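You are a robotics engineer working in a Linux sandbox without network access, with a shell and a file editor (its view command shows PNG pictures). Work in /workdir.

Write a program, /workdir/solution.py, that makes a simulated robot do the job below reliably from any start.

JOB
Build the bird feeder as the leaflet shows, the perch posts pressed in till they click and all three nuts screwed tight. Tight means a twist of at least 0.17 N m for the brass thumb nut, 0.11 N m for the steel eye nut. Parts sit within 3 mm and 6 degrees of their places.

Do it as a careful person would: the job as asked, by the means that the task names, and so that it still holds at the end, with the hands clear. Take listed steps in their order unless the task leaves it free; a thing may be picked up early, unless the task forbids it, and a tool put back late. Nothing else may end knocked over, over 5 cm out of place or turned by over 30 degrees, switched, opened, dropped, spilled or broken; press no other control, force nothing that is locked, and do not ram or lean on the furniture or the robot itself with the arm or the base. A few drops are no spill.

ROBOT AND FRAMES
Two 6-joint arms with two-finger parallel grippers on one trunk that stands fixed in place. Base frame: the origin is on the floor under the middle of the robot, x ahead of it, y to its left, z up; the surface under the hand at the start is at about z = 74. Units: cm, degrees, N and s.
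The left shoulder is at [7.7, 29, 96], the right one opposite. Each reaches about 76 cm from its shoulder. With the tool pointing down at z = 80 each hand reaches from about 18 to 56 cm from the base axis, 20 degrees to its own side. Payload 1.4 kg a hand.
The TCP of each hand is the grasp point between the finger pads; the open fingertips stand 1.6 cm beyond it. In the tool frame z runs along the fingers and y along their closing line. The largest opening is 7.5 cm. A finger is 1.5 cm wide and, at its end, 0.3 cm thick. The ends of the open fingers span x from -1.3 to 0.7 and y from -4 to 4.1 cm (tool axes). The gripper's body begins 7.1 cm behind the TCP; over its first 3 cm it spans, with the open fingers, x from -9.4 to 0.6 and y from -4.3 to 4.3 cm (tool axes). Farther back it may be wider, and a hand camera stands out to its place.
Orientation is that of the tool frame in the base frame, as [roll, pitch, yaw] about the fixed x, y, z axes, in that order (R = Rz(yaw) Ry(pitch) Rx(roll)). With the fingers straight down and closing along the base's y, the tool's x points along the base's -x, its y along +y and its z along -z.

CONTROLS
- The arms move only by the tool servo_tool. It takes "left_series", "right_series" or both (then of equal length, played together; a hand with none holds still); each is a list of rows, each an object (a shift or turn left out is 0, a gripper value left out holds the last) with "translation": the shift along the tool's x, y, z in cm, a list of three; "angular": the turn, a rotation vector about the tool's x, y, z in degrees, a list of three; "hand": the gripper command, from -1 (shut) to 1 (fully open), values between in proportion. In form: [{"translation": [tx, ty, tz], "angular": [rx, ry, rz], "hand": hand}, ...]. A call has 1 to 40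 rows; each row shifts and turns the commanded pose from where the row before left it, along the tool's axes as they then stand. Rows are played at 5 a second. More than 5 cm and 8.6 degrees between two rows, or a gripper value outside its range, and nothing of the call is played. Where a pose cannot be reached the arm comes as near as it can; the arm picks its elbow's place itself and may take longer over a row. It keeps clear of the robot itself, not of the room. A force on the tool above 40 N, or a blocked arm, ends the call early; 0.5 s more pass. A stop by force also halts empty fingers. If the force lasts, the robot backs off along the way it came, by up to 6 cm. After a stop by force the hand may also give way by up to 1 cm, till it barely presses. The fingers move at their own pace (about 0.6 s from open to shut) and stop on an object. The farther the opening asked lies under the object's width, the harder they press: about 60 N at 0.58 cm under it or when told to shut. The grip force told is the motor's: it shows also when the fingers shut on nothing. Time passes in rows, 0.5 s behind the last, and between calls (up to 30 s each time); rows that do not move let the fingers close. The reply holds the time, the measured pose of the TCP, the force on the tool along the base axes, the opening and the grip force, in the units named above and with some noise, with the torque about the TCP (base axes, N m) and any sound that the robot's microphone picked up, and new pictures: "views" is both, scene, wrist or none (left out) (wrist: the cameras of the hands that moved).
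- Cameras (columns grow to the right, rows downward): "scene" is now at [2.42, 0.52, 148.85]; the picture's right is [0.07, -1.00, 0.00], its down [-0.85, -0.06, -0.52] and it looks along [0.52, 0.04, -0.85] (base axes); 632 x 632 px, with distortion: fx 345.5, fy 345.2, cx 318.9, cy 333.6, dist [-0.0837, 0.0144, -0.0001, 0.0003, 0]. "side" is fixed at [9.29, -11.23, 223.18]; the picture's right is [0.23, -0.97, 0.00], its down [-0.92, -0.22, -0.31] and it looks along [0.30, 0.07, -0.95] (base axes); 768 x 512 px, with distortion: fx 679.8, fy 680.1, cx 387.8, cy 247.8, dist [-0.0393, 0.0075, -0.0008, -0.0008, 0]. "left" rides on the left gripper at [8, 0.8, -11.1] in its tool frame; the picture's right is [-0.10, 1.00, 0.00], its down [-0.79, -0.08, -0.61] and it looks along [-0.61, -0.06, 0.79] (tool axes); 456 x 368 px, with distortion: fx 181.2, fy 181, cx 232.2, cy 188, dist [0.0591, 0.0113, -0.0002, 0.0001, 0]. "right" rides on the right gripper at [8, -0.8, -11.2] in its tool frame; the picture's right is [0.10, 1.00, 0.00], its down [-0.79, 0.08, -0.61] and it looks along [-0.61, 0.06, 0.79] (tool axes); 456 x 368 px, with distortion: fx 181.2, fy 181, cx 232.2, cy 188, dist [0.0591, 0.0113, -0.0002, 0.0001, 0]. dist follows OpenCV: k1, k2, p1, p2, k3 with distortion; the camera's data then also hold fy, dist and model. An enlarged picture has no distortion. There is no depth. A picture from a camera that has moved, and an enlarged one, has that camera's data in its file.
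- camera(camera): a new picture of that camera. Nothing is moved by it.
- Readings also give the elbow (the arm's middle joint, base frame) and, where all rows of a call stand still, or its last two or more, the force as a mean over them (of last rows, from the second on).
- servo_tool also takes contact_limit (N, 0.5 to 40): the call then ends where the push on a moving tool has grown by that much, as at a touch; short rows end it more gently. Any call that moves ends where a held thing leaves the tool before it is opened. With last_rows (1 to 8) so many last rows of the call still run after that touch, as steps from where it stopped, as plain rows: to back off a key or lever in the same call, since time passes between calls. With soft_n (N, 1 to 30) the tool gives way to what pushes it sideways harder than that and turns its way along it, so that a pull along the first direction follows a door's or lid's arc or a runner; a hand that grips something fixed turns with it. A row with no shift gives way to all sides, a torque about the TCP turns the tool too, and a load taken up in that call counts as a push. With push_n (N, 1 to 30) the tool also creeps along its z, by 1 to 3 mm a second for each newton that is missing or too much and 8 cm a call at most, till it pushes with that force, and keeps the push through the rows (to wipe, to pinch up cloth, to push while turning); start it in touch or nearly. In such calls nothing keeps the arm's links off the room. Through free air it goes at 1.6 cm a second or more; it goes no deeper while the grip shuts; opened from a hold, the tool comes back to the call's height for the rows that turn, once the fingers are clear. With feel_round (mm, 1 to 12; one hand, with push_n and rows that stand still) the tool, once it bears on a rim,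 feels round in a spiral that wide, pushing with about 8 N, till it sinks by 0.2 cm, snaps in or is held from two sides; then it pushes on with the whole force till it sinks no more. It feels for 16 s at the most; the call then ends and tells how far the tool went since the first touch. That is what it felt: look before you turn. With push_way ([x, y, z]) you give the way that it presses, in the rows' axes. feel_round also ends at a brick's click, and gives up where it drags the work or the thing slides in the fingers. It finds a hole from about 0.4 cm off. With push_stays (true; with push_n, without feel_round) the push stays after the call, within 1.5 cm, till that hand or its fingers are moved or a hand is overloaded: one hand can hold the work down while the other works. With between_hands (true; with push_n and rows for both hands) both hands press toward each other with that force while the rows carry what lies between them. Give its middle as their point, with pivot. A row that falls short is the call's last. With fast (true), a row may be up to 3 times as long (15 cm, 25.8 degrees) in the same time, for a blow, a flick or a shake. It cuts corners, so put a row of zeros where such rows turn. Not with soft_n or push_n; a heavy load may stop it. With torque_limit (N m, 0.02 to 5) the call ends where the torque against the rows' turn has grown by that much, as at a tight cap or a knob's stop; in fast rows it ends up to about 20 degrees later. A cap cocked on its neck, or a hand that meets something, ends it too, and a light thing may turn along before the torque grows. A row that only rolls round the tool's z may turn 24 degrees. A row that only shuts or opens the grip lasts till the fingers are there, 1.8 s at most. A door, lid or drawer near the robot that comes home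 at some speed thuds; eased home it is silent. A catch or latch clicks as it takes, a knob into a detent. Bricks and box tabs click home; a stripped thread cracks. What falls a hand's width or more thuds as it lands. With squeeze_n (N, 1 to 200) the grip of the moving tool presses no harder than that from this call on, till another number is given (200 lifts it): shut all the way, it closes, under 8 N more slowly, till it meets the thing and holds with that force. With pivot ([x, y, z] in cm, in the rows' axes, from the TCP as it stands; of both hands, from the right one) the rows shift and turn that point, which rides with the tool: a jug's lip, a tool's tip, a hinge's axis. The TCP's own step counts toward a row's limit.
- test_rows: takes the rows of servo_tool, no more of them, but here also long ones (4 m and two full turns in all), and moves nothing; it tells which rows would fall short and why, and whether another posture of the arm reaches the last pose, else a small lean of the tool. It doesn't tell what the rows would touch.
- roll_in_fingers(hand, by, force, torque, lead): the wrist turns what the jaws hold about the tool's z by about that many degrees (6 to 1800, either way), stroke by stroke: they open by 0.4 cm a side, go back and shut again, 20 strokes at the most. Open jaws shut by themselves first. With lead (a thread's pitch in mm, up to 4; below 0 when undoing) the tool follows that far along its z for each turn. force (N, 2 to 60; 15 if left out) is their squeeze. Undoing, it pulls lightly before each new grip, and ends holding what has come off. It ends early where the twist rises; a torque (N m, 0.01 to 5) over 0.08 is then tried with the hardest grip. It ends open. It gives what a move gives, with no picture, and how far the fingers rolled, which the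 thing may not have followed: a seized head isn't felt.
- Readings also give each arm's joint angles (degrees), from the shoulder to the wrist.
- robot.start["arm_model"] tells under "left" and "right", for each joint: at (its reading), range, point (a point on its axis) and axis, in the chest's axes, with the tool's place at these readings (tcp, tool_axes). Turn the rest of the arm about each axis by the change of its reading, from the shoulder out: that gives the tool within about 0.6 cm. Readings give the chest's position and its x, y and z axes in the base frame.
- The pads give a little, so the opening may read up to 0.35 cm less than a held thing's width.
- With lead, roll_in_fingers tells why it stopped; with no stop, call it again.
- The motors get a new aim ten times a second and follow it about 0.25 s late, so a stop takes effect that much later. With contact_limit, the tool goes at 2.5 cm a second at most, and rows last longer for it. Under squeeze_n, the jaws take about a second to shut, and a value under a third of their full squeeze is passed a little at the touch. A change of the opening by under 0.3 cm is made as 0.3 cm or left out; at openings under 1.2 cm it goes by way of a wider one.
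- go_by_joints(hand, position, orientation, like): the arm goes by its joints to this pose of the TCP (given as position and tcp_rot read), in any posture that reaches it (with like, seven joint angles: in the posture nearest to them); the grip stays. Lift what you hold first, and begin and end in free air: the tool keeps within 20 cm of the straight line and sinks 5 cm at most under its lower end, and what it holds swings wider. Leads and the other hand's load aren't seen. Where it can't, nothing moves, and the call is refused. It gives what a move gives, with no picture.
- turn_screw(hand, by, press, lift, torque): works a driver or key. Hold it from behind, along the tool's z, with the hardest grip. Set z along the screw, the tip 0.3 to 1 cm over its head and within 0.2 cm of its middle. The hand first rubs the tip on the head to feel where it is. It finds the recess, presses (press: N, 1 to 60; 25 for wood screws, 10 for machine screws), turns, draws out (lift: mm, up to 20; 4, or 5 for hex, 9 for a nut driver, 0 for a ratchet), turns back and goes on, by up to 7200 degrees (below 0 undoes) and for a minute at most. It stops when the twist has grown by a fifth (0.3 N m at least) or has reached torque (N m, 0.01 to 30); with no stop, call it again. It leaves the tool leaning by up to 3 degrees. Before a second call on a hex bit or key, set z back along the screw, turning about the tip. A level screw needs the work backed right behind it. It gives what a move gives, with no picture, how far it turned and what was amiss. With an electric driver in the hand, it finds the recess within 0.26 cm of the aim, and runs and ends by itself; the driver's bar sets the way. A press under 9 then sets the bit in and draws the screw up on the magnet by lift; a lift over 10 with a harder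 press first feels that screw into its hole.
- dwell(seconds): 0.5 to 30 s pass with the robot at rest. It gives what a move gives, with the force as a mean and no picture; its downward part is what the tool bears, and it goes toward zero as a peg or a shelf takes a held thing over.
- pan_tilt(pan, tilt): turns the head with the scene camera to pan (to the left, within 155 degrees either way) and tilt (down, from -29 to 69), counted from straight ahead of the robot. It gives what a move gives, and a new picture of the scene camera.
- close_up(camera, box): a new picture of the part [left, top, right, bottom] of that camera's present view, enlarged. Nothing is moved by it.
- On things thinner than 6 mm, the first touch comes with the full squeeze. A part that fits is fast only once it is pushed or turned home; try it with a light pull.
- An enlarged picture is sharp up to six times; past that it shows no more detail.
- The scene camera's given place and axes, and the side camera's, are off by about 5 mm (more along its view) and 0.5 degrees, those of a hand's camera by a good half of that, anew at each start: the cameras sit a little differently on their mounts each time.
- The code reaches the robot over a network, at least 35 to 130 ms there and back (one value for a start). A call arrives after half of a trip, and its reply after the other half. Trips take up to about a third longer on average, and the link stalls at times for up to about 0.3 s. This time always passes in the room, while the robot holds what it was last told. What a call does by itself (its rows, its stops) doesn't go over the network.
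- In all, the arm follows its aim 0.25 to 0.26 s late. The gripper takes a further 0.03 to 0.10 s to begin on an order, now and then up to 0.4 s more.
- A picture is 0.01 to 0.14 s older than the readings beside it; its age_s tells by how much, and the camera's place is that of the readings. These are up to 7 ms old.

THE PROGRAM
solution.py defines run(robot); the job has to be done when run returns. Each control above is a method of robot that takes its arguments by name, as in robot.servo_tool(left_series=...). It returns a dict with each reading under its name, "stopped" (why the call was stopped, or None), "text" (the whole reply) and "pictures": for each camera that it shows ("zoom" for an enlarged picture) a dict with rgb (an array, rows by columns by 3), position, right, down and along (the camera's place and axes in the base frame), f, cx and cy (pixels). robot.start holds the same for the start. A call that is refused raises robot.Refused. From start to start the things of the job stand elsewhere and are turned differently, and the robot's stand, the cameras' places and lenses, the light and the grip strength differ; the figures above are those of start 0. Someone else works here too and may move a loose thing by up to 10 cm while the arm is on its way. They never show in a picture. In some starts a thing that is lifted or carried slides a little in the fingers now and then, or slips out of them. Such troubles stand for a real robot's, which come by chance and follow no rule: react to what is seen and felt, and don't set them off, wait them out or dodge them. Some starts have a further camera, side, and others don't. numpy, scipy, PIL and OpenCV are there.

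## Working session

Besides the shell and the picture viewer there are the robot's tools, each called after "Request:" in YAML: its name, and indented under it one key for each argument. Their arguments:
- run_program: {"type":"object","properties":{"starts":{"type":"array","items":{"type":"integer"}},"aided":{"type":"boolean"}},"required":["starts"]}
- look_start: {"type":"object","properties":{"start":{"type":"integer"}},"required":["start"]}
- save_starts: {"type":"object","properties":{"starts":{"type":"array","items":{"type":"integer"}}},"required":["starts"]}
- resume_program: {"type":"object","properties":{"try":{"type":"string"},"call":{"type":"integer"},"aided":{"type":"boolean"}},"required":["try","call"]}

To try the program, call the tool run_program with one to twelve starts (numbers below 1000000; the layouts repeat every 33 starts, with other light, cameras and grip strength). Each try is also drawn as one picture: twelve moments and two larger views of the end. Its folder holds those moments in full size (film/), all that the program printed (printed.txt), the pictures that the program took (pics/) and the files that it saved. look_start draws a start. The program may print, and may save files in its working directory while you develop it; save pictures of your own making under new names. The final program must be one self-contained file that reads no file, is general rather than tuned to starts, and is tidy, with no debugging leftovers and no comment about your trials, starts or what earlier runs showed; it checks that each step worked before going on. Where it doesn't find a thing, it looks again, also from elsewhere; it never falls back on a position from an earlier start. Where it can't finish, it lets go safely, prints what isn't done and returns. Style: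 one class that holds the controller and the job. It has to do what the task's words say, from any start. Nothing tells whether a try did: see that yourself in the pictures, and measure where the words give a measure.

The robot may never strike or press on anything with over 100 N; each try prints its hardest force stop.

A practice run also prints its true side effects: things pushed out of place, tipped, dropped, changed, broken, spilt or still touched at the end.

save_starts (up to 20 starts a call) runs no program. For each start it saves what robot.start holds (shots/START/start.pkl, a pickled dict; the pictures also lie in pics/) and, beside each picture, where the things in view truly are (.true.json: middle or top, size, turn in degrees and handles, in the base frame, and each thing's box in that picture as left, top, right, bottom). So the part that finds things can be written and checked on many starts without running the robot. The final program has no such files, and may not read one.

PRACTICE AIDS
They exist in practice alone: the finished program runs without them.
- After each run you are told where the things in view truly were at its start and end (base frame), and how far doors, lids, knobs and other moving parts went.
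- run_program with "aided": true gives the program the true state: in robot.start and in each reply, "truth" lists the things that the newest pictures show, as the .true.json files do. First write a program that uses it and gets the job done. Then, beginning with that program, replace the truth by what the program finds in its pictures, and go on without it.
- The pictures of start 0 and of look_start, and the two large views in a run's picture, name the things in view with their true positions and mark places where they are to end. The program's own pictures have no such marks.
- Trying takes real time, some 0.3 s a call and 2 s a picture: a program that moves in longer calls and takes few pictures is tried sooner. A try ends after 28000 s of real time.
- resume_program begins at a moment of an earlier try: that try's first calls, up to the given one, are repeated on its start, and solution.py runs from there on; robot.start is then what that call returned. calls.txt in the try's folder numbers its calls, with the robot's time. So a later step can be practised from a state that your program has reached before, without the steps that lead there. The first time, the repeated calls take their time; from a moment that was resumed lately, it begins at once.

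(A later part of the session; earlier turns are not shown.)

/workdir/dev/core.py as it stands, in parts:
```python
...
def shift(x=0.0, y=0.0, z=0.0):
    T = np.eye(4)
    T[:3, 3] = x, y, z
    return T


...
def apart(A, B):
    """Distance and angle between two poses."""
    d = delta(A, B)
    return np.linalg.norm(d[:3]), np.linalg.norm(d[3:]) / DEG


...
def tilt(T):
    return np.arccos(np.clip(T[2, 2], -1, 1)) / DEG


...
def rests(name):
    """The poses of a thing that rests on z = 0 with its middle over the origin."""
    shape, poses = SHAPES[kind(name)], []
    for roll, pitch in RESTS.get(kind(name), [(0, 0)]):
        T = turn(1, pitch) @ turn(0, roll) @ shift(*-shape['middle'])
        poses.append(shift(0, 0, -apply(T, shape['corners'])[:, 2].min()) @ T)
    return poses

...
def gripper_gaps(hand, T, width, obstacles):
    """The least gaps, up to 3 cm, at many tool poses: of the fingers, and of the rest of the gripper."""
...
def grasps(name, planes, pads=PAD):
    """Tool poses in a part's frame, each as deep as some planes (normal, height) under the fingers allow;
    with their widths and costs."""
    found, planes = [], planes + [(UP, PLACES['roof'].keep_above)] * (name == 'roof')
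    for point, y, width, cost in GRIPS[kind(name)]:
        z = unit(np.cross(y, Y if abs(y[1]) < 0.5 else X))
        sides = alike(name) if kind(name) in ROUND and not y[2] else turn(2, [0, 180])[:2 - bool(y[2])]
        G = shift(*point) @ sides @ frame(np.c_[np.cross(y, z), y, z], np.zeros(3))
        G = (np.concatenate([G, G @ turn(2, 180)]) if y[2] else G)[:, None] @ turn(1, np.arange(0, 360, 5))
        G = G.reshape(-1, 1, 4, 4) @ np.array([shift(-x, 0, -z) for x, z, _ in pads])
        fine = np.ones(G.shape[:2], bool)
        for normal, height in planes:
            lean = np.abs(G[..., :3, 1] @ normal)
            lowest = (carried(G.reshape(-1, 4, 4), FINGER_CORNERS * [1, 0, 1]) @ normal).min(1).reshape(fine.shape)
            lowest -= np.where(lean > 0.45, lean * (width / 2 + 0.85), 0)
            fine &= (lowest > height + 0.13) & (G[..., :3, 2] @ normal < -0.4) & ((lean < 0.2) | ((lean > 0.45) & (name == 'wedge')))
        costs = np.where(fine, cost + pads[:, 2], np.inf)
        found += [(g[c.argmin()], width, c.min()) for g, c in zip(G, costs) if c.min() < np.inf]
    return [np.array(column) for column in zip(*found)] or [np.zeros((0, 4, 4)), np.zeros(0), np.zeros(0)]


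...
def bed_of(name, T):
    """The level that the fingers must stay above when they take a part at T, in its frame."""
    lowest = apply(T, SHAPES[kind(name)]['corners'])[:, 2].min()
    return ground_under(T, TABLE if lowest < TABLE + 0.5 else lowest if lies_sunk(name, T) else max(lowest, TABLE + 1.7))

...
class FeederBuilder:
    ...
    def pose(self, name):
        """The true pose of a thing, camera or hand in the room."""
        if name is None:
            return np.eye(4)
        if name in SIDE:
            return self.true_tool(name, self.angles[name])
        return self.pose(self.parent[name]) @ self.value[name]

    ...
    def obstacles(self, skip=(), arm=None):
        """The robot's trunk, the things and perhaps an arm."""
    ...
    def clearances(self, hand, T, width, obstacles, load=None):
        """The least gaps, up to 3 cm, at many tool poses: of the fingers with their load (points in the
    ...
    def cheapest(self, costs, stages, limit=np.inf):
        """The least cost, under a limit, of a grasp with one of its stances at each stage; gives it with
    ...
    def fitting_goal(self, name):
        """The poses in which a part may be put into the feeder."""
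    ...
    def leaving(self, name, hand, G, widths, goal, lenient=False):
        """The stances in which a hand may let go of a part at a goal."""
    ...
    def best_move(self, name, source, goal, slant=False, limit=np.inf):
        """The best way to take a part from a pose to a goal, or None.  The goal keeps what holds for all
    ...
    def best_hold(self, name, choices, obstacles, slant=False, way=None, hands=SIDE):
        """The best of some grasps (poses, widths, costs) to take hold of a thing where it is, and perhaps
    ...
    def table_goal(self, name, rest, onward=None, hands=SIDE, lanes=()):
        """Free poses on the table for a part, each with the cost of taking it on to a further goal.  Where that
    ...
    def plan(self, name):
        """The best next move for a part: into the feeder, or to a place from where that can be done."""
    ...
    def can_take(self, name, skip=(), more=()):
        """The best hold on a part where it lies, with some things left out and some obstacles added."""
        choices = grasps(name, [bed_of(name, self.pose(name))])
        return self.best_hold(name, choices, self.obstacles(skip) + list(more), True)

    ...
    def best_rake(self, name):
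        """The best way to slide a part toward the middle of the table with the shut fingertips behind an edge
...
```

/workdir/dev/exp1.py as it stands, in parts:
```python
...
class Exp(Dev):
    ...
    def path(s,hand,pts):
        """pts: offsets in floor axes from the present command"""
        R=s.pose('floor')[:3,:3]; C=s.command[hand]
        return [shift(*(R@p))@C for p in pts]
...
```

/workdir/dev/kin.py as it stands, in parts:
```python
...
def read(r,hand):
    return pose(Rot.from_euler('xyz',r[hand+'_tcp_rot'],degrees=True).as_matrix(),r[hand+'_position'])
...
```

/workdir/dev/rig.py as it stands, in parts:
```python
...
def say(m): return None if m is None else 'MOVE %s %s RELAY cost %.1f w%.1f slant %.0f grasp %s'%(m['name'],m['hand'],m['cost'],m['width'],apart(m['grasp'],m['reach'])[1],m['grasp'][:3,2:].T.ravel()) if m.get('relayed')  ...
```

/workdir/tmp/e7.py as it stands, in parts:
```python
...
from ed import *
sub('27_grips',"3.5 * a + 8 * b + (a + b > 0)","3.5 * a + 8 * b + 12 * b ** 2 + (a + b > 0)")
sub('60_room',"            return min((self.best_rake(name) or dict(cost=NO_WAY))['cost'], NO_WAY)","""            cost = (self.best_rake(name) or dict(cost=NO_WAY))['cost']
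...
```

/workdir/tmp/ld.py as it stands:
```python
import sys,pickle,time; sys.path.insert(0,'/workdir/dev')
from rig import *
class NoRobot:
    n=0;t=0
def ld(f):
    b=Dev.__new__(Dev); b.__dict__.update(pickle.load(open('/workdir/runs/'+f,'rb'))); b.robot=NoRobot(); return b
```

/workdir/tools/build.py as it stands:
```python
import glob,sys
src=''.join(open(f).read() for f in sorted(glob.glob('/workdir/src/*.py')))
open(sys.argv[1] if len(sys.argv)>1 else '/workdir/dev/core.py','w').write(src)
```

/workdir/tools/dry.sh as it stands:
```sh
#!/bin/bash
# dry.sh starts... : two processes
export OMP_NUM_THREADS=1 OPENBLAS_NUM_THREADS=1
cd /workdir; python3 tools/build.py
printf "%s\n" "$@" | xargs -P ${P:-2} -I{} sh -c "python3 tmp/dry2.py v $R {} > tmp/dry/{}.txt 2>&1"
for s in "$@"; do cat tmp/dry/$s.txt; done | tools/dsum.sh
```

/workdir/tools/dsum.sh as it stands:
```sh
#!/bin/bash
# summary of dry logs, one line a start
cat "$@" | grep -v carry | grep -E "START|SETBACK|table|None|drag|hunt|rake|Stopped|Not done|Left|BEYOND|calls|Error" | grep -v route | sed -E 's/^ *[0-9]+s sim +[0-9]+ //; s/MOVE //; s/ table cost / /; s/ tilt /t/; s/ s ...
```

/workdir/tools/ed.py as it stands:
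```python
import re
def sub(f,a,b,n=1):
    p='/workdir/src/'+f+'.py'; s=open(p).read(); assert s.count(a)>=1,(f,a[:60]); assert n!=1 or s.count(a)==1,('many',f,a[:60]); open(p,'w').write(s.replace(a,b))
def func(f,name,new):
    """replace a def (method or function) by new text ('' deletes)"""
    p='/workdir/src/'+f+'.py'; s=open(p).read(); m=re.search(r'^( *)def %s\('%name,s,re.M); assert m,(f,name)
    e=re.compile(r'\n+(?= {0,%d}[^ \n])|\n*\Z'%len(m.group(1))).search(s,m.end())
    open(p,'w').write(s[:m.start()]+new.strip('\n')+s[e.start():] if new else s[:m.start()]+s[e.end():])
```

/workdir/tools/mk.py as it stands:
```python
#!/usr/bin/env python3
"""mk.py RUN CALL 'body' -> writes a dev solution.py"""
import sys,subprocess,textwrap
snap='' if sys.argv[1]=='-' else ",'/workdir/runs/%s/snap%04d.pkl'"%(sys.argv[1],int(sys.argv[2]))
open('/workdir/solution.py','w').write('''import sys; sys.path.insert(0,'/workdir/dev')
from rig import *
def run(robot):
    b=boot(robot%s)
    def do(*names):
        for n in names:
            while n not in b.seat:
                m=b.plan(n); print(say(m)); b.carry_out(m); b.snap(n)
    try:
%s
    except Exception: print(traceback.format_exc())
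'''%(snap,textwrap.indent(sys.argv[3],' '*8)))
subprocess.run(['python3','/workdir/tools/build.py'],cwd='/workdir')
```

```bash
cd /workdir && cat > tmp/far3.py <<'EOF'
exec(open('/workdir/tmp/ld.py').read())
b=ld('044_start38/snap1257.pkl'); b.gap=dict(b.width); b.setbacks=0
n='eye'; print(b.pose(n), rests(n)[0])
h=b.can_take(n); print(h['cost'],h['hand'],h['width'],apart(h['grasp'],h['reach']),h['grasp'],180-tilt(b.pose(n)@h['reach']))
m=b.plan(n); print(say(m))
fit=b.fitting_goal(n)
g=b.table_goal(n,rests(n)[0],fit,['left']); print(len(g['poses']),g['extra'].min(),g['plane'],bed_of(n,b.pose(n)))
for sl in (False,True): print(say(b.best_move(n,b.pose(n),g,sl)))
G,w,c=grasps(n,[bed_of(n,b.pose(n))]); print(len(G)); G,w,c=grasps(n,[bed_of(n,b.pose(n)),g['plane']]); print(len(G))
e=b.leaving(n,h['hand'],h['grasp'][None],np.array([h['width']]),g); print(e['cost'].min(), b.cheapest(np.zeros(1),[e]))
EOF
python3 tmp/far3.py
```

```text
[[ -0.86  -0.1   -0.49  72.57]
 [ -0.5    0.18   0.84 -15.96]
 [  0.     0.98  -0.21  75.26]
 [  0.     0.     0.     1.  ]] [[ 1.    0.    0.    0.  ]
 [ 0.   -0.19 -0.98  2.11]
 [ 0.    0.98 -0.19  1.19]
 [ 0.    0.    0.    1.  ]]
7.8233630928365745 right 3.22 (np.float64(0.2841475210310982), np.float64(15.000000000000005)) [[ 0.49 -0.77 -0.41  0.39]
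 [-0.64  0.   -0.77  1.12]
 [ 0.59  0.64 -0.49  3.16]
 [ 0.    0.    0.    1.  ]] 49.51929754580672
MOVE eye right table cost 20.7 w3.2 tilt 45 slant 24 to [33.83 32.06 75.19] grasp at [0.18 1.17 3.17]
250 9.000083166258726 (array([ 0.  ,  0.98, -0.19]), np.float64(-1.1934251683156276)) (array([ 0.  ,  0.98, -0.21]), np.float64(-1.2579041046545854))
None
MOVE eye right table cost 20.7 w3.2 tilt 45 slant 24 to [33.36 32.62 75.19] grasp at [0.18 1.17 3.17]
281
278
10.091871703592288 None
```

```bash
cd /workdir && cat > tmp/e9.py <<'EOF'
import sys; sys.path.insert(0,'tools')
from ed import *
func('45_choose','can_take','''    def can_take(self, name, skip=(), more=()):
        """The best hold on a part where it lies, with some things left out and some obstacles added.  The
        hand must also be able to set it down again."""
        G, widths, costs = grasps(name, [bed_of(name, self.pose(name))])
        if len(G):
            costs[np.min([gripper_gaps(hand, self.pose(name) @ G, widths, [])[1] for hand in SIDE], 0) < 0.35] = np.inf
        return self.best_hold(name, (G, widths, costs), self.obstacles(skip) + list(more), True)
''')
EOF
python3 tmp/e9.py; W=700 timeout 400 tools/dry.sh 6 5; grep -h " way \|rake\|MOVE eye" tmp/dry/6.txt tmp/dry/5.txt | cut -c1-150
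```

```text
START 6 [53. 3.]: drag floor [0. 4. 0.] ; pan 1 left 4.1 w4.0t0s0; drag floor [-13. -3. 0.] ; post 1 right 3.5 w1.6t0s0; post 2 right 4.5 w1.6t20s0; cup 1 right 4.2 w4.8t0s0; end 2 right 2.4 w1.8t35s0; None; drag rack [-10. -6. 0.] ; roof left 5.1 w2.4t55s0; thumb 2 right 3.7 w2.5t40s0; eye left 20.8 w3.2t50s24; drag rack [10.04 5.99 0. ] ; calls 679 pics 593;
START 5 [47. 6.]: pan 2 right 2.8 w4.0t0s0; drag floor [-7. -3. 0.] ; post 1 right 3.5 w1.6t0s0; post 3 right 4.1 w1.6t15s0; post 2 right 7.4 w1.6t45s0; post 4 right 5.2 w1.6t40s15; way eye 20 None; drag rack [ 0. -6. 0.] ; rake eye right 12.61985331794725 [-5.94 0.88 0. ] 60.000000000000014; end 1 right 1.6 w1.8t20s0; None; drag rack [-5. 0. 0.] ; thumb 2 left 4.0 w2.5t40s0; eye right 20.9 w3.2t50s24; drag rack [5. 6. 0.] ; calls 687 pics 591;

    86s sim 1188 MOVE eye left table cost 20.8 w3.2 tilt 50 slant 24
    88s sim 1221 MOVE eye left RELAY cost 3.0 w2.0 slant 0 grasp [-0.   -0.98  0.17  0.    0.81  0.51]
    65s sim  571 way eye 20 None
    80s sim  591 way eye 20 (np.float64(12.6), array([-5.94,  0.88,  0.  ]))
    80s sim  591 rake eye right 12.61985331794725 [-5.94  0.88  0.  ] 60.000000000000014
   102s sim  614 way eye 7.4 (np.float64(8.5), array([-4.64,  3.8 ,  0.  ]))
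   122s sim 1168 MOVE eye right table cost 20.9 w3.2 tilt 50 slant 24
   129s sim 1168 way eye 6.5 (np.float64(7.8), array([-5.61, -2.12,  0.  ]))
   130s sim 1190 MOVE eye right RELAY cost 2.4 w2.0 slant 0 grasp [-0.   -0.98  0.17  0.    0.81  0.51]
```

```bash
cd /workdir && cat >> tmp/far3.py <<'EOF'
T=g['poses'][:3]@h['grasp']; print(gripper_gaps('right',T,h['width']+0.45,[]), gripper_gaps('right',(b.pose(n)@h['grasp'])[None],h['width']+0.45,[]),gripper_gaps('right',(b.pose(n)@h['reach'])[None],h['opening'],[]))
e=b.leaving(n,h['hand'],h['grasp'][None],np.array([h['width']]),g); ok=np.flatnonzero(e['cost'][0]<np.inf); print(len(ok))
print(b.clearances('right',e['poses'][0,ok[:8]],h['width']+.45,e['obstacles']))
print((b.pose(n)@h['grasp'])[:3,:3])
EOF
python3 tmp/far3.py | tail -12
```

```text
250 9.000083166258726 (array([ 0.  ,  0.98, -0.19]), np.float64(-1.1934251683156276)) (array([ 0.  ,  0.98, -0.21]), np.float64(-1.2579041046545854))
None
MOVE eye right table cost 20.7 w3.2 tilt 45 slant 24 to [33.36 32.62 75.19] grasp at [0.18 1.17 3.17]
281
278
10.091871703592288 None
(array([0., 0., 0.]), array([1.65, 1.65, 1.65])) (array([-0.01]), array([1.49])) (array([0.2]), array([1.5]))
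55
(array([0., 0., 0., 0., 0., 0., 0., 0.]), array([-1.02,  0.27,  1.65,  1.65,  0.23, -1.26, -2.39, -3.02]))
[[-0.65  0.34  0.68]
 [ 0.13  0.93 -0.35]
 [-0.75 -0.14 -0.65]]
```

```bash
cd /workdir && python3 - <<'EOF'
import sys; sys.path.insert(0,'tools')
from ed import *
sub('27_grips',"lowest -= np.where(lean > 0.45, lean * (width / 2 + 0.85), 0)","lowest -= np.where(lean > 0.07, lean * (width / 2 + 0.85), 0)")
EOF
python3 tools/build.py; python3 tmp/far3.py | sed -n '9,16p' | cut -c1-200
```

```text
 [-0.64  0.   -0.77  1.28]
 [ 0.72  0.34 -0.6   3.27]
 [ 0.    0.    0.    1.  ]] 53.89638884001353
MOVE eye right table cost 21.2 w3.2 tilt 45 slant 24 to [33.36 32.62 75.19] grasp at [0.17 1.33 3.16]
250 9.000087927176217 (array([ 0.  ,  0.98, -0.19]), np.float64(-1.1934251683156276)) (array([ 0.  ,  0.98, -0.21]), np.float64(-1.2579041046545854))
None
MOVE eye right table cost 21.2 w3.2 tilt 45 slant 24 to [32.36 25.62 75.19] grasp at [0.17 1.33 3.16]
175
```

```bash
cd /workdir && python3 tmp/far3.py | sed -n '8p;17,30p' | cut -c1-200; cat > tmp/far4.py <<'EOF'
exec(open('/workdir/tmp/ld.py').read())
b=ld('044_start38/snap1257.pkl'); b.gap=dict(b.width); b.setbacks=0
n='eye'
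for d in range(0,10,1):
    T=b.value[n]; b.value[n]=shift(-d,0,0)@T; h=b.can_take(n); b.value[n]=T
    print(d,h and ('%.1f'%h['cost'],h['hand'],h['width'],round(apart(h['grasp'],h['reach'])[1])))
m=b.best_rake(n); print(m['cost'],m['way'])
EOF
python3 tmp/far4.py
```

```text
10.934288043367909 right 3.22 (np.float64(0.6107474286177438), np.float64(24.0)) [[ 0.26 -0.94 -0.22  0.21]
173
10.1756330715521 (np.float64(10.288477811277536), np.int64(0), [np.int64(16)])
(array([0.28, 0.28, 0.28]), array([1.26, 1.26, 1.26])) (array([0.28]), array([1.05])) (array([0.21]), array([1.21]))
57
(array([0.28, 0.28, 0.28, 0.28, 0.28, 0.28, 0.28, 0.28]), array([-1.59, -0.91, -0.32,  0.26,  1.26,  1.26, -0.16, -2.76]))
[[-0.52  0.64  0.57]
 [ 0.36  0.76 -0.54]
 [-0.78 -0.07 -0.62]]
0 ('10.9', 'right', np.float64(3.22), 24)
1 ('10.7', 'right', np.float64(3.22), 24)
2 ('9.0', 'right', np.float64(3.22), 15)
3 ('8.3', 'right', np.float64(2.0), 24)
4 ('7.6', 'right', np.float64(2.0), 24)
5 ('7.1', 'right', np.float64(3.22), 8)
6 ('7.2', 'right', np.float64(2.0), 24)
7 ('5.4', 'right', np.float64(2.0), 15)
8 ('4.7', 'right', np.float64(2.0), 15)
9 ('4.6', 'right', np.float64(2.0), 15)
7.927587177148716 [-5.61 -2.12  0.  ]
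```

```bash
cd /workdir
python3 tools/mk.py - 0 "b.build()" && cat solution.py | head -20; cat tools/res.sh
```

```text
import sys; sys.path.insert(0,'/workdir/dev')
from rig import *
def run(robot):
    b=boot(robot)
    def do(*names):
        for n in names:
            while n not in b.seat:
                m=b.plan(n); print(say(m)); b.carry_out(m); b.snap(n)
    try:
        b.build()
    except Exception: print(traceback.format_exc())
#!/bin/bash
# res.sh RUNNO : summary of a batch
cd /workdir; date
for d in runs/$1_start*; do echo "== $d $(grep SNAP $d/out.txt | tail -1 | cut -d' ' -f2- | grep -oE 't=[0-9]+ wall [0-9]+')"; grep -E "SETBACK|Stopped|Not done|built|undone|Error|s rake|s drag |hunted" $d/out.txt | sed -E "s/\('([a-z_]+)', [0-9]+\)/\1/g; s/; the commanded pose.*one//; s/np.float64//" | cut -c1-${W:-190}; done
```

Request:
run_program:
  starts: [35,36,37,40,41,42,43,44,50,71,72,78]

```text
start 35: the program ran to its end; ended at 1670 s after 1360 calls; force stops 0; side effects: none; picture: runs/045_start35/film.png
truly, at the start (base frame, cm): feeder floor middle [42.8, 15.1, 82.5], turned -82.0 degrees; seed wedge middle [25.2, 23.4, 75.8], turned -68.0 degrees; steel seed pan middle [26.8, 8.8, 74.9], turned 94.0 degrees; blue water cup middle [38.7, -34.7, 75.5], turned -85.0 degrees; perch rail middle [34.7, 44.1, 74.5], turned -89.0 degrees; hopper end middle [52.7, -8.2, 80.8], turned -90.0 degrees; clear hopper pane middle [49.9, -18.8, 78.4], turned -90.0 degrees; steel seed pan middle [24.4, -11.7, 74.9], turned -92.0 degrees; blue water cup middle [28.8, -26.3, 75.5], turned -38.0 degrees; perch rail middle [40.0, 46.7, 74.5], turned -90.0 degrees; hopper end middle [52.7, -29.4, 80.8], turned 90.0 degrees; clear hopper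 pane middle [55.5, -18.8, 78.4], turned -90.0 degrees; green feeder roof middle [57.0, 47.6, 76.7], turned -174.0 degrees; hanger bar middle [27.7, 46.5, 74.8], turned -88.0 degrees; green perch post middle [60.3, -1.6, 74.8], turned -97.0 degrees; green perch post middle [35.9, -20.9, 74.8], turned 27.0 degrees
truly, at the end (base frame, cm): feeder floor middle [38.5, 9.7, 82.5], turned -82.0 degrees; seed wedge middle [38.5, 9.7, 76.8], turned -82.0 degrees; steel seed pan middle [33.7, 9.1, 75.9], turned 98.0 degrees; blue water cup middle [36.9, 21.4, 76.5], turned 147.0 degrees; perch rail middle [30.4, 8.6, 78.3], turned 98.0 degrees; hopper end middle [37.6, 17.0, 81.2], turned -82.0 degrees; clear hopper pane middle [42.0, 10.2, 81.8], turned -82.0 degrees; steel seed pan middle [43.3, 10.3, 75.9], turned -82.0 degrees; blue water cup middle [40.1, -2.0, 76.5], turned -29.0 degrees; perch rail middle [46.6, 10.8, 78.3], turned 98.0 degrees; hopper end middle [39.5, 2.4, 81.2], turned 98.0 degrees; clear hopper pane middle [35.2, 9.2, 81.8], turned -82.0 degrees; green feeder roof middle [38.5, 9.7, 86.5], turned 98.0 degrees; hanger bar middle [38.5, 9.7, 90.1], turned 98.0 degrees; green perch post middle [48.0, 0.9, 77.1], turned 31.0 degrees; green perch post middle [29.1, 18.5, 77.1], turned 88.0 degrees

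start 36: the program ran to its end; ended at 1518 s after 1242 calls; force stops 0; side effects: none; picture: runs/045_start36/film.png
truly, at the start (base frame, cm): feeder floor middle [38.0, -2.0, 82.5], turned -90.0 degrees; seed wedge middle [22.9, 6.6, 75.8], turned -92.0 degrees; steel seed pan middle [20.8, -8.9, 74.9], turned -94.0 degrees; blue water cup middle [33.8, -44.0, 75.5], turned 1.0 degrees; perch rail middle [31.6, 34.5, 74.5], turned -90.0 degrees; hopper end middle [47.7, -23.2, 80.8], turned -90.0 degrees; clear hopper pane middle [44.9, -33.8, 78.4], turned -90.0 degrees; steel seed pan middle [20.4, -22.9, 74.9], turned -81.0 degrees; blue water cup middle [21.2, -36.3, 75.5], turned 123.0 degrees; perch rail middle [19.9, 28.1, 74.5], turned 89.0 degrees; hopper end middle [47.7, -44.4, 80.8], turned 90.0 degrees; clear hopper pane middle [50.5, -33.8, 78.4], turned -90.0 degrees; green feeder roof middle [44.7, 28.3, 76.7], turned -110.0 degrees; hanger bar middle [24.3, 32.7, 74.8], turned -94.0 degrees; green perch post middle [54.8, -12.0, 74.8], turned -178.0 degrees; green perch post middle [68.3, -26.3, 74.8], turned -52.0 degrees
truly, at the end (base frame, cm): feeder floor middle [38.1, -1.8, 82.5], turned -91.0 degrees; seed wedge middle [38.1, -1.9, 76.8], turned -90.0 degrees; steel seed pan middle [42.9, -1.8, 75.9], turned -91.0 degrees; blue water cup middle [37.8, -13.5, 76.5], turned -134.0 degrees; perch rail middle [46.2, -2.0, 78.3], turned 89.0 degrees; hopper end middle [38.1, 5.6, 81.2], turned -91.0 degrees; clear hopper pane middle [41.3, -1.8, 81.8], turned -91.0 degrees; steel seed pan middle [33.2, -1.8, 75.9], turned 89.0 degrees; blue water cup middle [38.3, 9.9, 76.5], turned -91.0 degrees; perch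 rail middle [29.9, -1.6, 78.3], turned -91.0 degrees; hopper end middle [37.9, -9.2, 81.2], turned 89.0 degrees; clear hopper pane middle [34.6, -1.7, 81.8], turned -91.0 degrees; green feeder roof middle [38.0, -1.9, 86.5], turned 89.0 degrees; hanger bar middle [38.1, -1.9, 90.1], turned -91.0 degrees; green perch post middle [30.0, 8.3, 77.1], turned -110.0 degrees; green perch post middle [46.4, 8.0, 77.1], turned -109.0 degrees

start 37: the program ran to its end; ended at 1630 s after 1332 calls; force stops 0; side effects: none; picture: runs/045_start37/film.png
truly, at the start (base frame, cm): feeder floor middle [48.5, 5.5, 82.5], turned -90.0 degrees; seed wedge middle [32.7, 12.3, 75.8], turned -112.0 degrees; steel seed pan middle [33.1, -6.2, 74.9], turned -102.0 degrees; blue water cup middle [42.5, -37.5, 75.5], turned 143.0 degrees; perch rail middle [38.4, 35.1, 74.5], turned -82.0 degrees; hopper end middle [56.9, -15.9, 80.8], turned -88.0 degrees; clear hopper pane middle [54.4, -26.6, 78.4], turned -88.0 degrees; steel seed pan middle [33.8, -21.1, 74.9], turned -87.0 degrees; blue water cup middle [32.8, -32.0, 75.5], turned -36.0 degrees; perch rail middle [45.4, 33.7, 74.5], turned -91.0 degrees; hopper end middle [57.6, -37.1, 80.8], turned 92.0 degrees; clear hopper pane middle [60.0, -26.4, 78.4], turned -88.0 degrees; green feeder roof middle [60.0, 38.3, 76.7], turned 94.0 degrees; hanger bar middle [31.7, 35.4, 74.8], turned -87.0 degrees; green perch post middle [66.2, 5.4, 74.8], turned -134.0 degrees; green perch post middle [35.9, -41.9, 74.8], turned 98.0 degrees
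truly, at the end (base frame, cm): feeder floor middle [38.8, 2.6, 82.5], turned -96.0 degrees; seed wedge middle [38.9, 2.7, 76.8], turned -96.0 degrees; steel seed pan middle [33.9, 3.1, 75.9], turned -96.0 degrees; blue water cup middle [40.2, 14.4, 76.5], turned 53.0 degrees; perch rail middle [30.7, 3.5, 78.3], turned -96.0 degrees; hopper end middle [39.6, 10.0, 81.2], turned -96.0 degrees; clear hopper pane middle [42.2, 2.3, 81.8], turned 84.0 degrees; steel seed pan middle [43.8, 2.2, 75.9], turned -96.0 degrees; blue water cup middle [37.5, -9.1, 76.5], turned -97.0 degrees; perch rail middle [47.0, 1.7, 78.3], turned 84.0 degrees; hopper end middle [38.0, -4.7, 81.2], turned 83.0 degrees; clear hopper pane middle [35.4, 3.1, 81.8], turned -96.0 degrees; green feeder roof middle [38.8, 2.6, 86.5], turned -96.0 degrees; hanger bar middle [38.9, 2.7, 90.1], turned 84.0 degrees; green perch post middle [45.9, -8.2, 77.1], turned -97.0 degrees; green perch post middle [29.6, -6.4, 77.1], turned -76.0 degrees

start 40: the program ran to its end; ended at 1538 s after 1248 calls; force stops 0; side effects: none; picture: runs/045_start40/film.png
truly, at the start (base frame, cm): feeder floor middle [37.4, 5.7, 82.5], turned -92.0 degrees; seed wedge middle [20.6, 12.2, 75.8], turned 81.0 degrees; steel seed pan middle [21.5, -1.7, 74.9], turned -97.0 degrees; blue water cup middle [19.8, -38.2, 75.5], turned 131.0 degrees; perch rail middle [29.6, 39.7, 74.5], turned -89.0 degrees; hopper end middle [47.4, -16.9, 80.8], turned -89.0 degrees; clear hopper pane middle [44.8, -27.6, 78.4], turned -89.0 degrees; steel seed pan middle [29.7, -21.6, 74.9], turned -77.0 degrees; blue water cup middle [28.0, -37.2, 75.5], turned -80.0 degrees; perch rail middle [33.8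, 37.4, 74.5], turned -87.0 degrees; hopper end middle [47.8, -38.1, 80.8], turned 91.0 degrees; clear hopper pane middle [50.4, -27.5, 78.4], turned -89.0 degrees; green feeder roof middle [51.9, 38.2, 76.7], turned 167.0 degrees; hanger bar middle [19.9, 34.7, 74.8], turned -80.0 degrees; green perch post middle [50.3, 4.7, 74.8], turned -137.0 degrees; green perch post middle [57.5, -46.3, 74.8], turned 18.0 degrees
truly, at the end (base frame, cm): feeder floor middle [37.5, 5.7, 82.5], turned -100.0 degrees; seed wedge middle [37.5, 5.8, 76.8], turned 81.0 degrees; steel seed pan middle [42.3, 5.0, 75.9], turned -100.0 degrees; blue water cup middle [35.4, -5.9, 76.5], turned 92.0 degrees; perch rail middle [29.4, 7.1, 78.3], turned -100.0 degrees; hopper end middle [38.7, 13.1, 81.2], turned -100.0 degrees; clear hopper pane middle [40.7, 5.3, 81.8], turned -100.0 degrees; steel seed pan middle [32.6, 6.6, 75.9], turned -100.0 degrees; blue water cup middle [39.4, 17.4, 76.5], turned -179.0 degrees; perch rail middle [45.6, 4.4, 78.3], turned 80.0 degrees; hopper end middle [36.2, -1.5, 81.2], turned 80.0 degrees; clear hopper pane middle [34.0, 6.3, 81.8], turned 80.0 degrees; green feeder roof middle [37.5, 5.7, 86.5], turned 80.0 degrees; hanger bar middle [37.4, 5.8, 90.1], turned 80.0 degrees; green perch post middle [31.1, 17.0, 77.1], turned -128.0 degrees; green perch post middle [43.8, -5.5, 77.1], turned 99.0 degrees

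start 41: the program ran to its end; ended at 1612 s after 1395 calls; force stops 0; side effects: none; picture: runs/045_start41/film.png
truly, at the start (base frame, cm): feeder floor middle [42.5, 3.3, 82.5], turned -92.0 degrees; seed wedge middle [28.0, 10.3, 75.8], turned -86.0 degrees; steel seed pan middle [28.4, -21.2, 74.9], turned -83.0 degrees; blue water cup middle [62.6, -37.9, 75.5], turned -53.0 degrees; perch rail middle [33.9, 35.2, 74.5], turned -88.0 degrees; hopper end middle [51.8, -17.8, 80.8], turned -91.0 degrees; clear hopper pane middle [48.9, -28.4, 78.4], turned -91.0 degrees; steel seed pan middle [47.9, -48.7, 74.9], turned -139.0 degrees; blue water cup middle [35.8, -30.5, 75.5], turned 6.0 degrees; perch rail middle [38.7, 34.5, 74.5], turned -90.0 degrees; hopper end middle [51.5, -39.0, 80.8], turned 89.0 degrees; clear hopper pane middle [54.5, -28.5, 78.4], turned -91.0 degrees; green feeder roof middle [53.0, 30.3, 76.7], turned -171.0 degrees; hanger bar middle [26.4, 31.6, 74.8], turned -103.0 degrees; green perch post middle [29.8, -36.0, 74.8], turned 13.0 degrees; green perch post middle [28.0, -1.5, 74.8], turned 91.0 degrees
truly, at the end (base frame, cm): feeder floor middle [42.6, 2.3, 82.5], turned -94.0 degrees; seed wedge middle [42.6, 2.3, 76.8], turned -95.0 degrees; steel seed pan middle [37.8, 2.6, 75.9], turned -94.0 degrees; blue water cup middle [43.5, 14.0, 76.5], turned 109.0 degrees; perch rail middle [34.5, 3.0, 78.3], turned -94.0 degrees; hopper end middle [43.2, 9.7, 81.2], turned -94.0 degrees; clear hopper pane middle [46.0, 2.2, 81.8], turned 86.0 degrees; steel seed pan middle [47.5, 2.0, 75.9], turned -94.0 degrees; blue water cup middle [41.7, -9.4, 76.5], turned -73.0 degrees; perch rail middle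 [50.8, 1.7, 78.4], turned -94.0 degrees; hopper end middle [42.1, -5.0, 81.2], turned 86.0 degrees; clear hopper pane middle [39.3, 2.5, 81.8], turned -94.0 degrees; green feeder roof middle [42.6, 2.2, 86.5], turned 86.0 degrees; hanger bar middle [42.6, 2.2, 90.1], turned 86.0 degrees; green perch post middle [35.2, 12.9, 77.1], turned -173.0 degrees; green perch post middle [33.7, -7.0, 77.1], turned -158.0 degrees

start 42: the program ran to its end; ended at 1767 s after 1491 calls; force stops 0; side effects: none; picture: runs/045_start42/film.png
truly, at the start (base frame, cm): feeder floor middle [48.6, 10.4, 82.5], turned -89.0 degrees; seed wedge middle [32.8, 15.2, 75.8], turned 101.0 degrees; steel seed pan middle [32.0, -1.6, 74.9], turned 97.0 degrees; blue water cup middle [31.6, -27.4, 75.5], turned -45.0 degrees; perch rail middle [29.0, 41.9, 74.5], turned 86.0 degrees; hopper end middle [56.4, -10.8, 80.8], turned -89.0 degrees; clear hopper pane middle [53.8, -21.4, 78.4], turned -89.0 degrees; steel seed pan middle [30.1, -15.3, 74.9], turned -91.0 degrees; blue water cup middle [35.7, -43.1, 75.5], turned -118.0 degrees; perch rail middle [46.2, 40.1, 74.5], turned -81.0 degrees; hopper end middle [56.9, -32.0, 80.8], turned 91.0 degrees; clear hopper pane middle [59.4, -21.3, 78.4], turned -89.0 degrees; green feeder roof middle [64.4, 45.0, 76.7], turned -4.0 degrees; hanger bar middle [34.5, 47.4, 74.8], turned -95.0 degrees; green perch post middle [66.0, -8.4, 74.8], turned 177.0 degrees; green perch post middle [36.6, -18.3, 74.8], turned 65.0 degrees
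truly, at the end (base frame, cm): feeder floor middle [39.0, 5.7, 82.5], turned -89.0 degrees; seed wedge middle [39.0, 5.7, 76.8], turned 91.0 degrees; steel seed pan middle [43.9, 5.8, 75.9], turned 91.0 degrees; blue water cup middle [39.2, -6.1, 76.5], turned -14.0 degrees; perch rail middle [30.8, 5.5, 78.3], turned -89.0 degrees; hopper end middle [38.8, 13.0, 81.2], turned -89.0 degrees; clear hopper pane middle [42.3, 5.7, 81.8], turned -89.0 degrees; steel seed pan middle [34.0, 5.5, 75.9], turned -89.0 degrees; blue water cup middle [38.7, 17.4, 76.5], turned -103.0 degrees; perch rail middle [47.1, 5.8, 78.3], turned 91.0 degrees; hopper end middle [39.1, -1.7, 81.2], turned 91.0 degrees; clear hopper pane middle [35.6, 5.5, 81.8], turned -89.0 degrees; green feeder roof middle [38.9, 5.7, 86.5], turned -89.0 degrees; hanger bar middle [38.9, 5.7, 90.1], turned 91.0 degrees; green perch post middle [47.4, -4.1, 77.1], turned 66.0 degrees; green perch post middle [30.5, 15.5, 77.1], turned 86.0 degrees

start 43: the program ran to its end; ended at 2775 s after 2088 calls; force stops 0; side effects: gr nut1 is still touched; picture: runs/045_start43/film.png
truly, at the start (base frame, cm): feeder floor middle [42.4, 1.5, 82.5], turned -94.0 degrees; seed wedge middle [25.8, 10.8, 75.8], turned 83.0 degrees; steel seed pan middle [23.5, -3.4, 74.9], turned -100.0 degrees; blue water cup middle [37.9, -51.8, 75.5], turned 124.0 degrees; perch rail middle [30.2, 39.1, 74.5], turned -89.0 degrees; hopper end middle [47.6, -17.9, 80.8], turned -93.0 degrees; clear hopper pane middle [44.2, -28.3, 78.4], turned -93.0 degrees; steel seed pan middle [27.2, -19.1, 74.9], turned -82.0 degrees; blue water cup middle [28.6, -33.0, 75.5], turned -75.0 degrees; perch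 rail middle [34.0, 35.3, 74.5], turned -89.0 degrees; hopper end middle [46.3, -39.1, 80.8], turned 87.0 degrees; clear hopper pane middle [49.7, -28.7, 78.4], turned -93.0 degrees; green feeder roof middle [49.6, 40.3, 76.7], turned 160.0 degrees; hanger bar middle [24.0, 34.8, 74.8], turned -97.0 degrees; green perch post middle [36.4, -36.3, 74.8], turned 90.0 degrees; green perch post middle [20.1, -34.7, 74.8], turned -177.0 degrees
truly, at the end (base frame, cm): feeder floor middle [39.1, 3.0, 82.5], turned -94.0 degrees; seed wedge middle [39.2, 3.1, 76.8], turned 86.0 degrees; steel seed pan middle [34.2, 3.4, 75.9], turned -95.0 degrees; blue water cup middle [40.0, 14.8, 76.5], turned 93.0 degrees; perch rail middle [31.0, 3.7, 78.3], turned -95.0 degrees; hopper end middle [39.7, 10.4, 81.2], turned -95.0 degrees; clear hopper pane middle [42.4, 2.8, 81.8], turned -94.0 degrees; steel seed pan middle [44.0, 2.7, 75.9], turned -94.0 degrees; blue water cup middle [38.3, -8.7, 76.5], turned 41.0 degrees; perch rail middle [47.3, 2.4, 78.3], turned 86.0 degrees; hopper end middle [38.5, -4.4, 81.2], turned 86.0 degrees; clear hopper pane middle [35.6, 3.2, 81.8], turned 86.0 degrees; green feeder roof middle [39.2, 3.0, 86.6], turned 85.0 degrees; hanger bar middle [39.1, 3.0, 90.1], turned 85.0 degrees; green perch post middle [46.5, -7.6, 77.1], turned -149.0 degrees; green perch post middle [31.7, 13.6, 77.1], turned 77.0 degrees

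start 44: the program ran to its end; ended at 554 s after 428 calls; force stops 0; side effects: gr post2 is still touched; picture: runs/045_start44/film.png
truly, at the start (base frame, cm): feeder floor middle [43.9, -1.1, 82.5], turned -94.0 degrees; seed wedge middle [27.4, 14.7, 75.8], turned 86.0 degrees; steel seed pan middle [28.1, -8.6, 74.9], turned -94.0 degrees; blue water cup middle [33.1, -35.7, 75.5], turned -2.0 degrees; perch rail middle [33.5, 29.5, 74.5], turned -90.0 degrees; hopper end middle [54.2, -22.3, 80.8], turned -87.0 degrees; clear hopper pane middle [51.9, -33.0, 78.4], turned -87.0 degrees; steel seed pan middle [27.1, -24.0, 74.9], turned 52.0 degrees; blue water cup middle [31.3, -43.4, 75.5], turned 160.0 degrees; perch rail middle [47.8, 25.4, 74.5], turned -22.0 degrees; hopper end middle [55.3, -43.5, 80.8], turned 93.0 degrees; clear hopper pane middle [57.5, -32.8, 78.4], turned -87.0 degrees; green feeder roof middle [44.0, 45.0, 76.7], turned -92.0 degrees; hanger bar middle [27.7, 36.1, 74.8], turned -105.0 degrees; green perch post middle [46.2, -53.7, 74.8], turned 43.0 degrees; green perch post middle [43.9, -47.8, 74.8], turned 141.0 degrees
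truly, at the end (base frame, cm): feeder floor middle [35.0, -1.9, 82.5], turned -96.0 degrees; seed wedge middle [35.1, -1.9, 76.8], turned 84.0 degrees; steel seed pan middle [39.9, -2.5, 75.9], turned -96.0 degrees; blue water cup middle [33.1, -35.7, 75.5], turned -2.0 degrees; perch rail middle [33.5, 29.5, 74.5], turned -90.0 degrees; hopper end middle [54.2, -22.3, 80.8], turned -87.0 degrees; clear hopper pane middle [51.9, -33.0, 78.4], turned -87.0 degrees; steel seed pan middle [32.0, -1.7, 77.0], turned 84.0 degrees; blue water cup middle [31.3, -43.4, 75.5], turned 160.0 degrees; perch rail middle [47.8, 25.4, 74.5], turned -22.0 degrees; hopper end middle [55.3, -43.5, 80.8], turned 93.0 degrees; clear hopper pane middle [57.5, -32.8, 78.4], turned -87.0 degrees; green feeder roof middle [44.0, 45.0, 76.7], turned -92.0 degrees; hanger bar middle [27.7, 36.1, 74.8], turned -105.0 degrees; green perch post middle [44.1, 7.3, 77.1], turned 73.0 degrees; green perch post middle [27.8, 8.9, 77.1], turned 118.0 degrees

start 50: the program ran to its end; ended at 1672 s after 1276 calls; force stops 0; side effects: none; picture: runs/045_start50/film.png
truly, at the start (base frame, cm): feeder floor middle [46.8, 0.0, 82.5], turned 9.0 degrees; seed wedge middle [24.4, 6.0, 75.8], turned -92.0 degrees; steel seed pan middle [27.3, -10.5, 74.9], turned -90.0 degrees; blue water cup middle [33.7, -35.7, 75.5], turned -175.0 degrees; perch rail middle [32.1, 30.5, 74.5], turned -91.0 degrees; hopper end middle [53.2, -25.1, 80.8], turned -91.0 degrees; clear hopper pane middle [50.1, -35.7, 78.4], turned -91.0 degrees; steel seed pan middle [28.0, -24.3, 74.9], turned 91.0 degrees; blue water cup middle [37.5, -43.3, 75.5], turned -9.0 degrees; perch rail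 middle [37.2, 32.2, 74.5], turned -92.0 degrees; hopper end middle [52.7, -46.3, 80.8], turned 89.0 degrees; clear hopper pane middle [55.7, -35.8, 78.4], turned -91.0 degrees; green feeder roof middle [51.2, 33.1, 76.7], turned -72.0 degrees; hanger bar middle [26.1, 23.7, 74.8], turned -90.0 degrees; green perch post middle [21.8, -5.5, 74.8], turned 30.0 degrees; green perch post middle [69.2, -38.8, 74.8], turned -135.0 degrees
truly, at the end (base frame, cm): feeder floor middle [35.3, -1.6, 82.5], turned 9.0 degrees; seed wedge middle [35.4, -1.6, 76.8], turned 9.0 degrees; steel seed pan middle [34.5, 3.3, 75.9], turned 9.0 degrees; blue water cup middle [47.0, 0.4, 76.5], turned -119.0 degrees; perch rail middle [34.0, 6.5, 78.3], turned -171.0 degrees; hopper end middle [28.0, -2.7, 81.2], turned 9.0 degrees; clear hopper pane middle [34.8, 1.8, 81.8], turned 9.0 degrees; steel seed pan middle [36.1, -6.3, 75.9], turned 9.0 degrees; blue water cup middle [23.6, -3.5, 76.5], turned -164.0 degrees; perch rail middle [36.7, -9.7, 78.3], turned -170.0 degrees; hopper end middle [42.6, -0.3, 81.2], turned -171.0 degrees; clear hopper pane middle [35.9, -4.8, 81.8], turned 10.0 degrees; green feeder roof middle [35.4, -1.6, 86.5], turned 10.0 degrees; hanger bar middle [35.4, -1.6, 90.1], turned 10.0 degrees; green perch post middle [43.9, 8.2, 77.1], turned -82.0 degrees; green perch post middle [46.6, -8.0, 77.1], turned -179.0 degrees

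start 71: the program ran to its end; ended at 1369 s after 1036 calls; force stops 0; side effects: gr peg block was pushed out of place; gr pane1 is still touched; picture: runs/045_start71/film.png
truly, at the start (base frame, cm): feeder floor middle [47.5, 5.5, 82.5], turned -94.0 degrees; seed wedge middle [32.3, 11.3, 75.8], turned -92.0 degrees; steel seed pan middle [31.8, -4.8, 74.9], turned -78.0 degrees; blue water cup middle [34.6, -15.7, 75.5], turned -123.0 degrees; perch rail middle [39.1, 35.9, 74.5], turned -86.0 degrees; hopper end middle [57.7, -18.2, 80.8], turned -90.0 degrees; clear hopper pane middle [54.9, -28.8, 78.4], turned -90.0 degrees; steel seed pan middle [40.1, -46.6, 74.9], turned -176.0 degrees; blue water cup middle [33.5, -25.7, 75.5], turned -39.0 degrees; perch rail middle [48.1, 39.1, 74.5], turned -86.0 degrees; hopper end middle [57.7, -39.4, 80.8], turned 90.0 degrees; clear hopper pane middle [60.5, -28.8, 78.4], turned -90.0 degrees; green feeder roof middle [59.9, 44.0, 76.7], turned 85.0 degrees; hanger bar middle [32.0, 29.9, 74.8], turned -83.0 degrees; green perch post middle [41.0, -26.3, 74.8], turned -9.0 degrees; green perch post middle [67.3, -11.3, 74.8], turned -8.0 degrees
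truly, at the end (base frame, cm): feeder floor middle [41.2, 15.7, 82.5], turned -104.0 degrees; seed wedge middle [41.3, 15.8, 76.8], turned -104.0 degrees; steel seed pan middle [36.4, 16.9, 75.9], turned -104.0 degrees; blue water cup middle [38.1, 4.3, 77.0], turned -60.0 degrees; perch rail middle [33.3, 17.7, 78.3], turned -104.0 degrees; hopper end middle [43.0, 22.9, 81.2], turned -103.0 degrees; clear hopper pane middle [32.9, -7.6, 81.1], turned 66.0 degrees; steel seed pan middle [46.0, 14.5, 75.9], turned -104.0 degrees; blue water cup middle [44.1, 27.2, 76.5], turned 172.0 degrees; perch rail middle [49.2, 13.7, 78.3], turned 76.0 degrees; hopper end middle [39.4, 8.6, 81.2], turned 76.0 degrees; clear hopper pane middle [-6.2, -50.8, 85.7], turned -119.0 degrees; green feeder roof middle [59.9, 44.0, 76.7], turned 85.0 degrees; hanger bar middle [34.1, 38.5, 74.8], turned -46.0 degrees; green perch post middle [35.7, 27.4, 77.1], turned 64.0 degrees; green perch post middle [46.8, 4.0, 77.1], turned -160.0 degrees

start 72: the program ran to its end; ended at 2051 s after 1610 calls; force stops 0; side effects: none; picture: runs/045_start72/film.png
truly, at the start (base frame, cm): feeder floor middle [53.0, 3.0, 82.5], turned -90.0 degrees; seed wedge middle [38.7, 15.2, 75.8], turned -76.0 degrees; steel seed pan middle [37.1, -5.8, 74.9], turned -90.0 degrees; blue water cup middle [37.2, -42.9, 75.5], turned 157.0 degrees; perch rail middle [43.7, 34.8, 74.5], turned 88.0 degrees; hopper end middle [64.8, -18.3, 80.8], turned -88.0 degrees; clear hopper pane middle [62.4, -29.0, 78.4], turned -88.0 degrees; steel seed pan middle [34.5, -23.1, 74.9], turned -92.0 degrees; blue water cup middle [44.4, -31.3, 75.5], turned 157.0 degrees; perch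 rail middle [54.8, 31.9, 74.5], turned -83.0 degrees; hopper end middle [65.6, -39.5, 80.8], turned 92.0 degrees; clear hopper pane middle [68.0, -28.8, 78.4], turned -88.0 degrees; green feeder roof middle [71.7, 40.8, 76.7], turned -20.0 degrees; hanger bar middle [36.6, 41.5, 74.8], turned 100.0 degrees; green perch post middle [45.1, -16.5, 74.8], turned 32.0 degrees; green perch post middle [56.0, -49.1, 74.8], turned 111.0 degrees
truly, at the end (base frame, cm): feeder floor middle [40.1, 1.6, 82.5], turned -89.0 degrees; seed wedge middle [40.2, 1.6, 76.8], turned 91.0 degrees; steel seed pan middle [45.0, 1.6, 75.9], turned -89.0 degrees; blue water cup middle [40.3, -10.2, 76.5], turned 174.0 degrees; perch rail middle [32.0, 1.4, 78.3], turned -89.0 degrees; hopper end middle [40.0, 9.0, 81.2], turned -89.0 degrees; clear hopper pane middle [43.5, 1.7, 81.8], turned 91.0 degrees; steel seed pan middle [35.1, 1.4, 75.9], turned -89.0 degrees; blue water cup middle [39.9, 13.3, 76.5], turned 69.0 degrees; perch rail middle [48.3, 1.7, 78.3], turned -89.0 degrees; hopper end middle [40.3, -5.8, 81.2], turned 92.0 degrees; clear hopper pane middle [36.7, 1.5, 81.8], turned 91.0 degrees; green feeder roof middle [40.2, 1.6, 86.5], turned -89.0 degrees; hanger bar middle [40.2, 1.6, 90.1], turned 91.0 degrees; green perch post middle [31.7, 11.5, 77.1], turned 78.0 degrees; green perch post middle [48.1, 11.8, 77.1], turned 103.0 degrees

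start 78: the program ran to its end; ended at 680 s after 616 calls; force stops 0; side effects: none; picture: runs/045_start78/film.png
truly, at the start (base frame, cm): feeder floor middle [66.7, 10.4, 82.5], turned 92.0 degrees; seed wedge middle [47.4, 22.5, 75.8], turned -8.0 degrees; steel seed pan middle [46.0, 7.5, 74.9], turned 7.0 degrees; blue water cup middle [41.0, -28.1, 75.5], turned 178.0 degrees; perch rail middle [49.1, 38.3, 74.5], turned -97.0 degrees; hopper end middle [68.6, -11.2, 80.8], turned -89.0 degrees; clear hopper pane middle [66.0, -21.8, 78.4], turned -89.0 degrees; steel seed pan middle [47.2, -15.6, 74.9], turned 80.0 degrees; blue water cup middle [55.4, -36.4, 75.5], turned -92.0 degrees; perch rail middle [53.7, 39.5, 74.5], turned -90.0 degrees; hopper end middle [69.0, -32.3, 80.8], turned 91.0 degrees; clear hopper pane middle [71.6, -21.7, 78.4], turned -89.0 degrees; green feeder roof middle [64.4, 47.2, 76.7], turned 89.0 degrees; hanger bar middle [42.2, 40.2, 74.8], turned -101.0 degrees; green perch post middle [79.0, -38.6, 74.8], turned 162.0 degrees; green perch post middle [48.2, -6.2, 74.8], turned -178.0 degrees
truly, at the end (base frame, cm): feeder floor middle [44.1, 9.4, 82.5], turned 93.0 degrees; seed wedge middle [44.2, 9.5, 76.8], turned -87.0 degrees; steel seed pan middle [39.1, 9.1, 75.9], turned -87.0 degrees; blue water cup middle [41.0, -28.1, 75.5], turned 178.0 degrees; perch rail middle [49.1, 38.3, 74.5], turned -97.0 degrees; hopper end middle [68.6, -11.2, 80.8], turned -89.0 degrees; clear hopper pane middle [66.0, -21.8, 78.4], turned -89.0 degrees; steel seed pan middle [49.0, 9.7, 75.9], turned -87.0 degrees; blue water cup middle [55.4, -36.4, 75.5], turned -92.0 degrees; perch rail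 middle [53.7, 39.5, 74.5], turned -90.0 degrees; hopper end middle [69.0, -32.3, 80.8], turned 91.0 degrees; clear hopper pane middle [71.6, -21.7, 78.4], turned -89.0 degrees; green feeder roof middle [64.4, 47.2, 76.7], turned 89.0 degrees; hanger bar middle [42.2, 40.2, 74.8], turned -101.0 degrees; green perch post middle [79.0, -38.6, 74.8], turned 162.0 degrees; green perch post middle [35.5, 19.1, 77.1], turned 124.0 degrees
```

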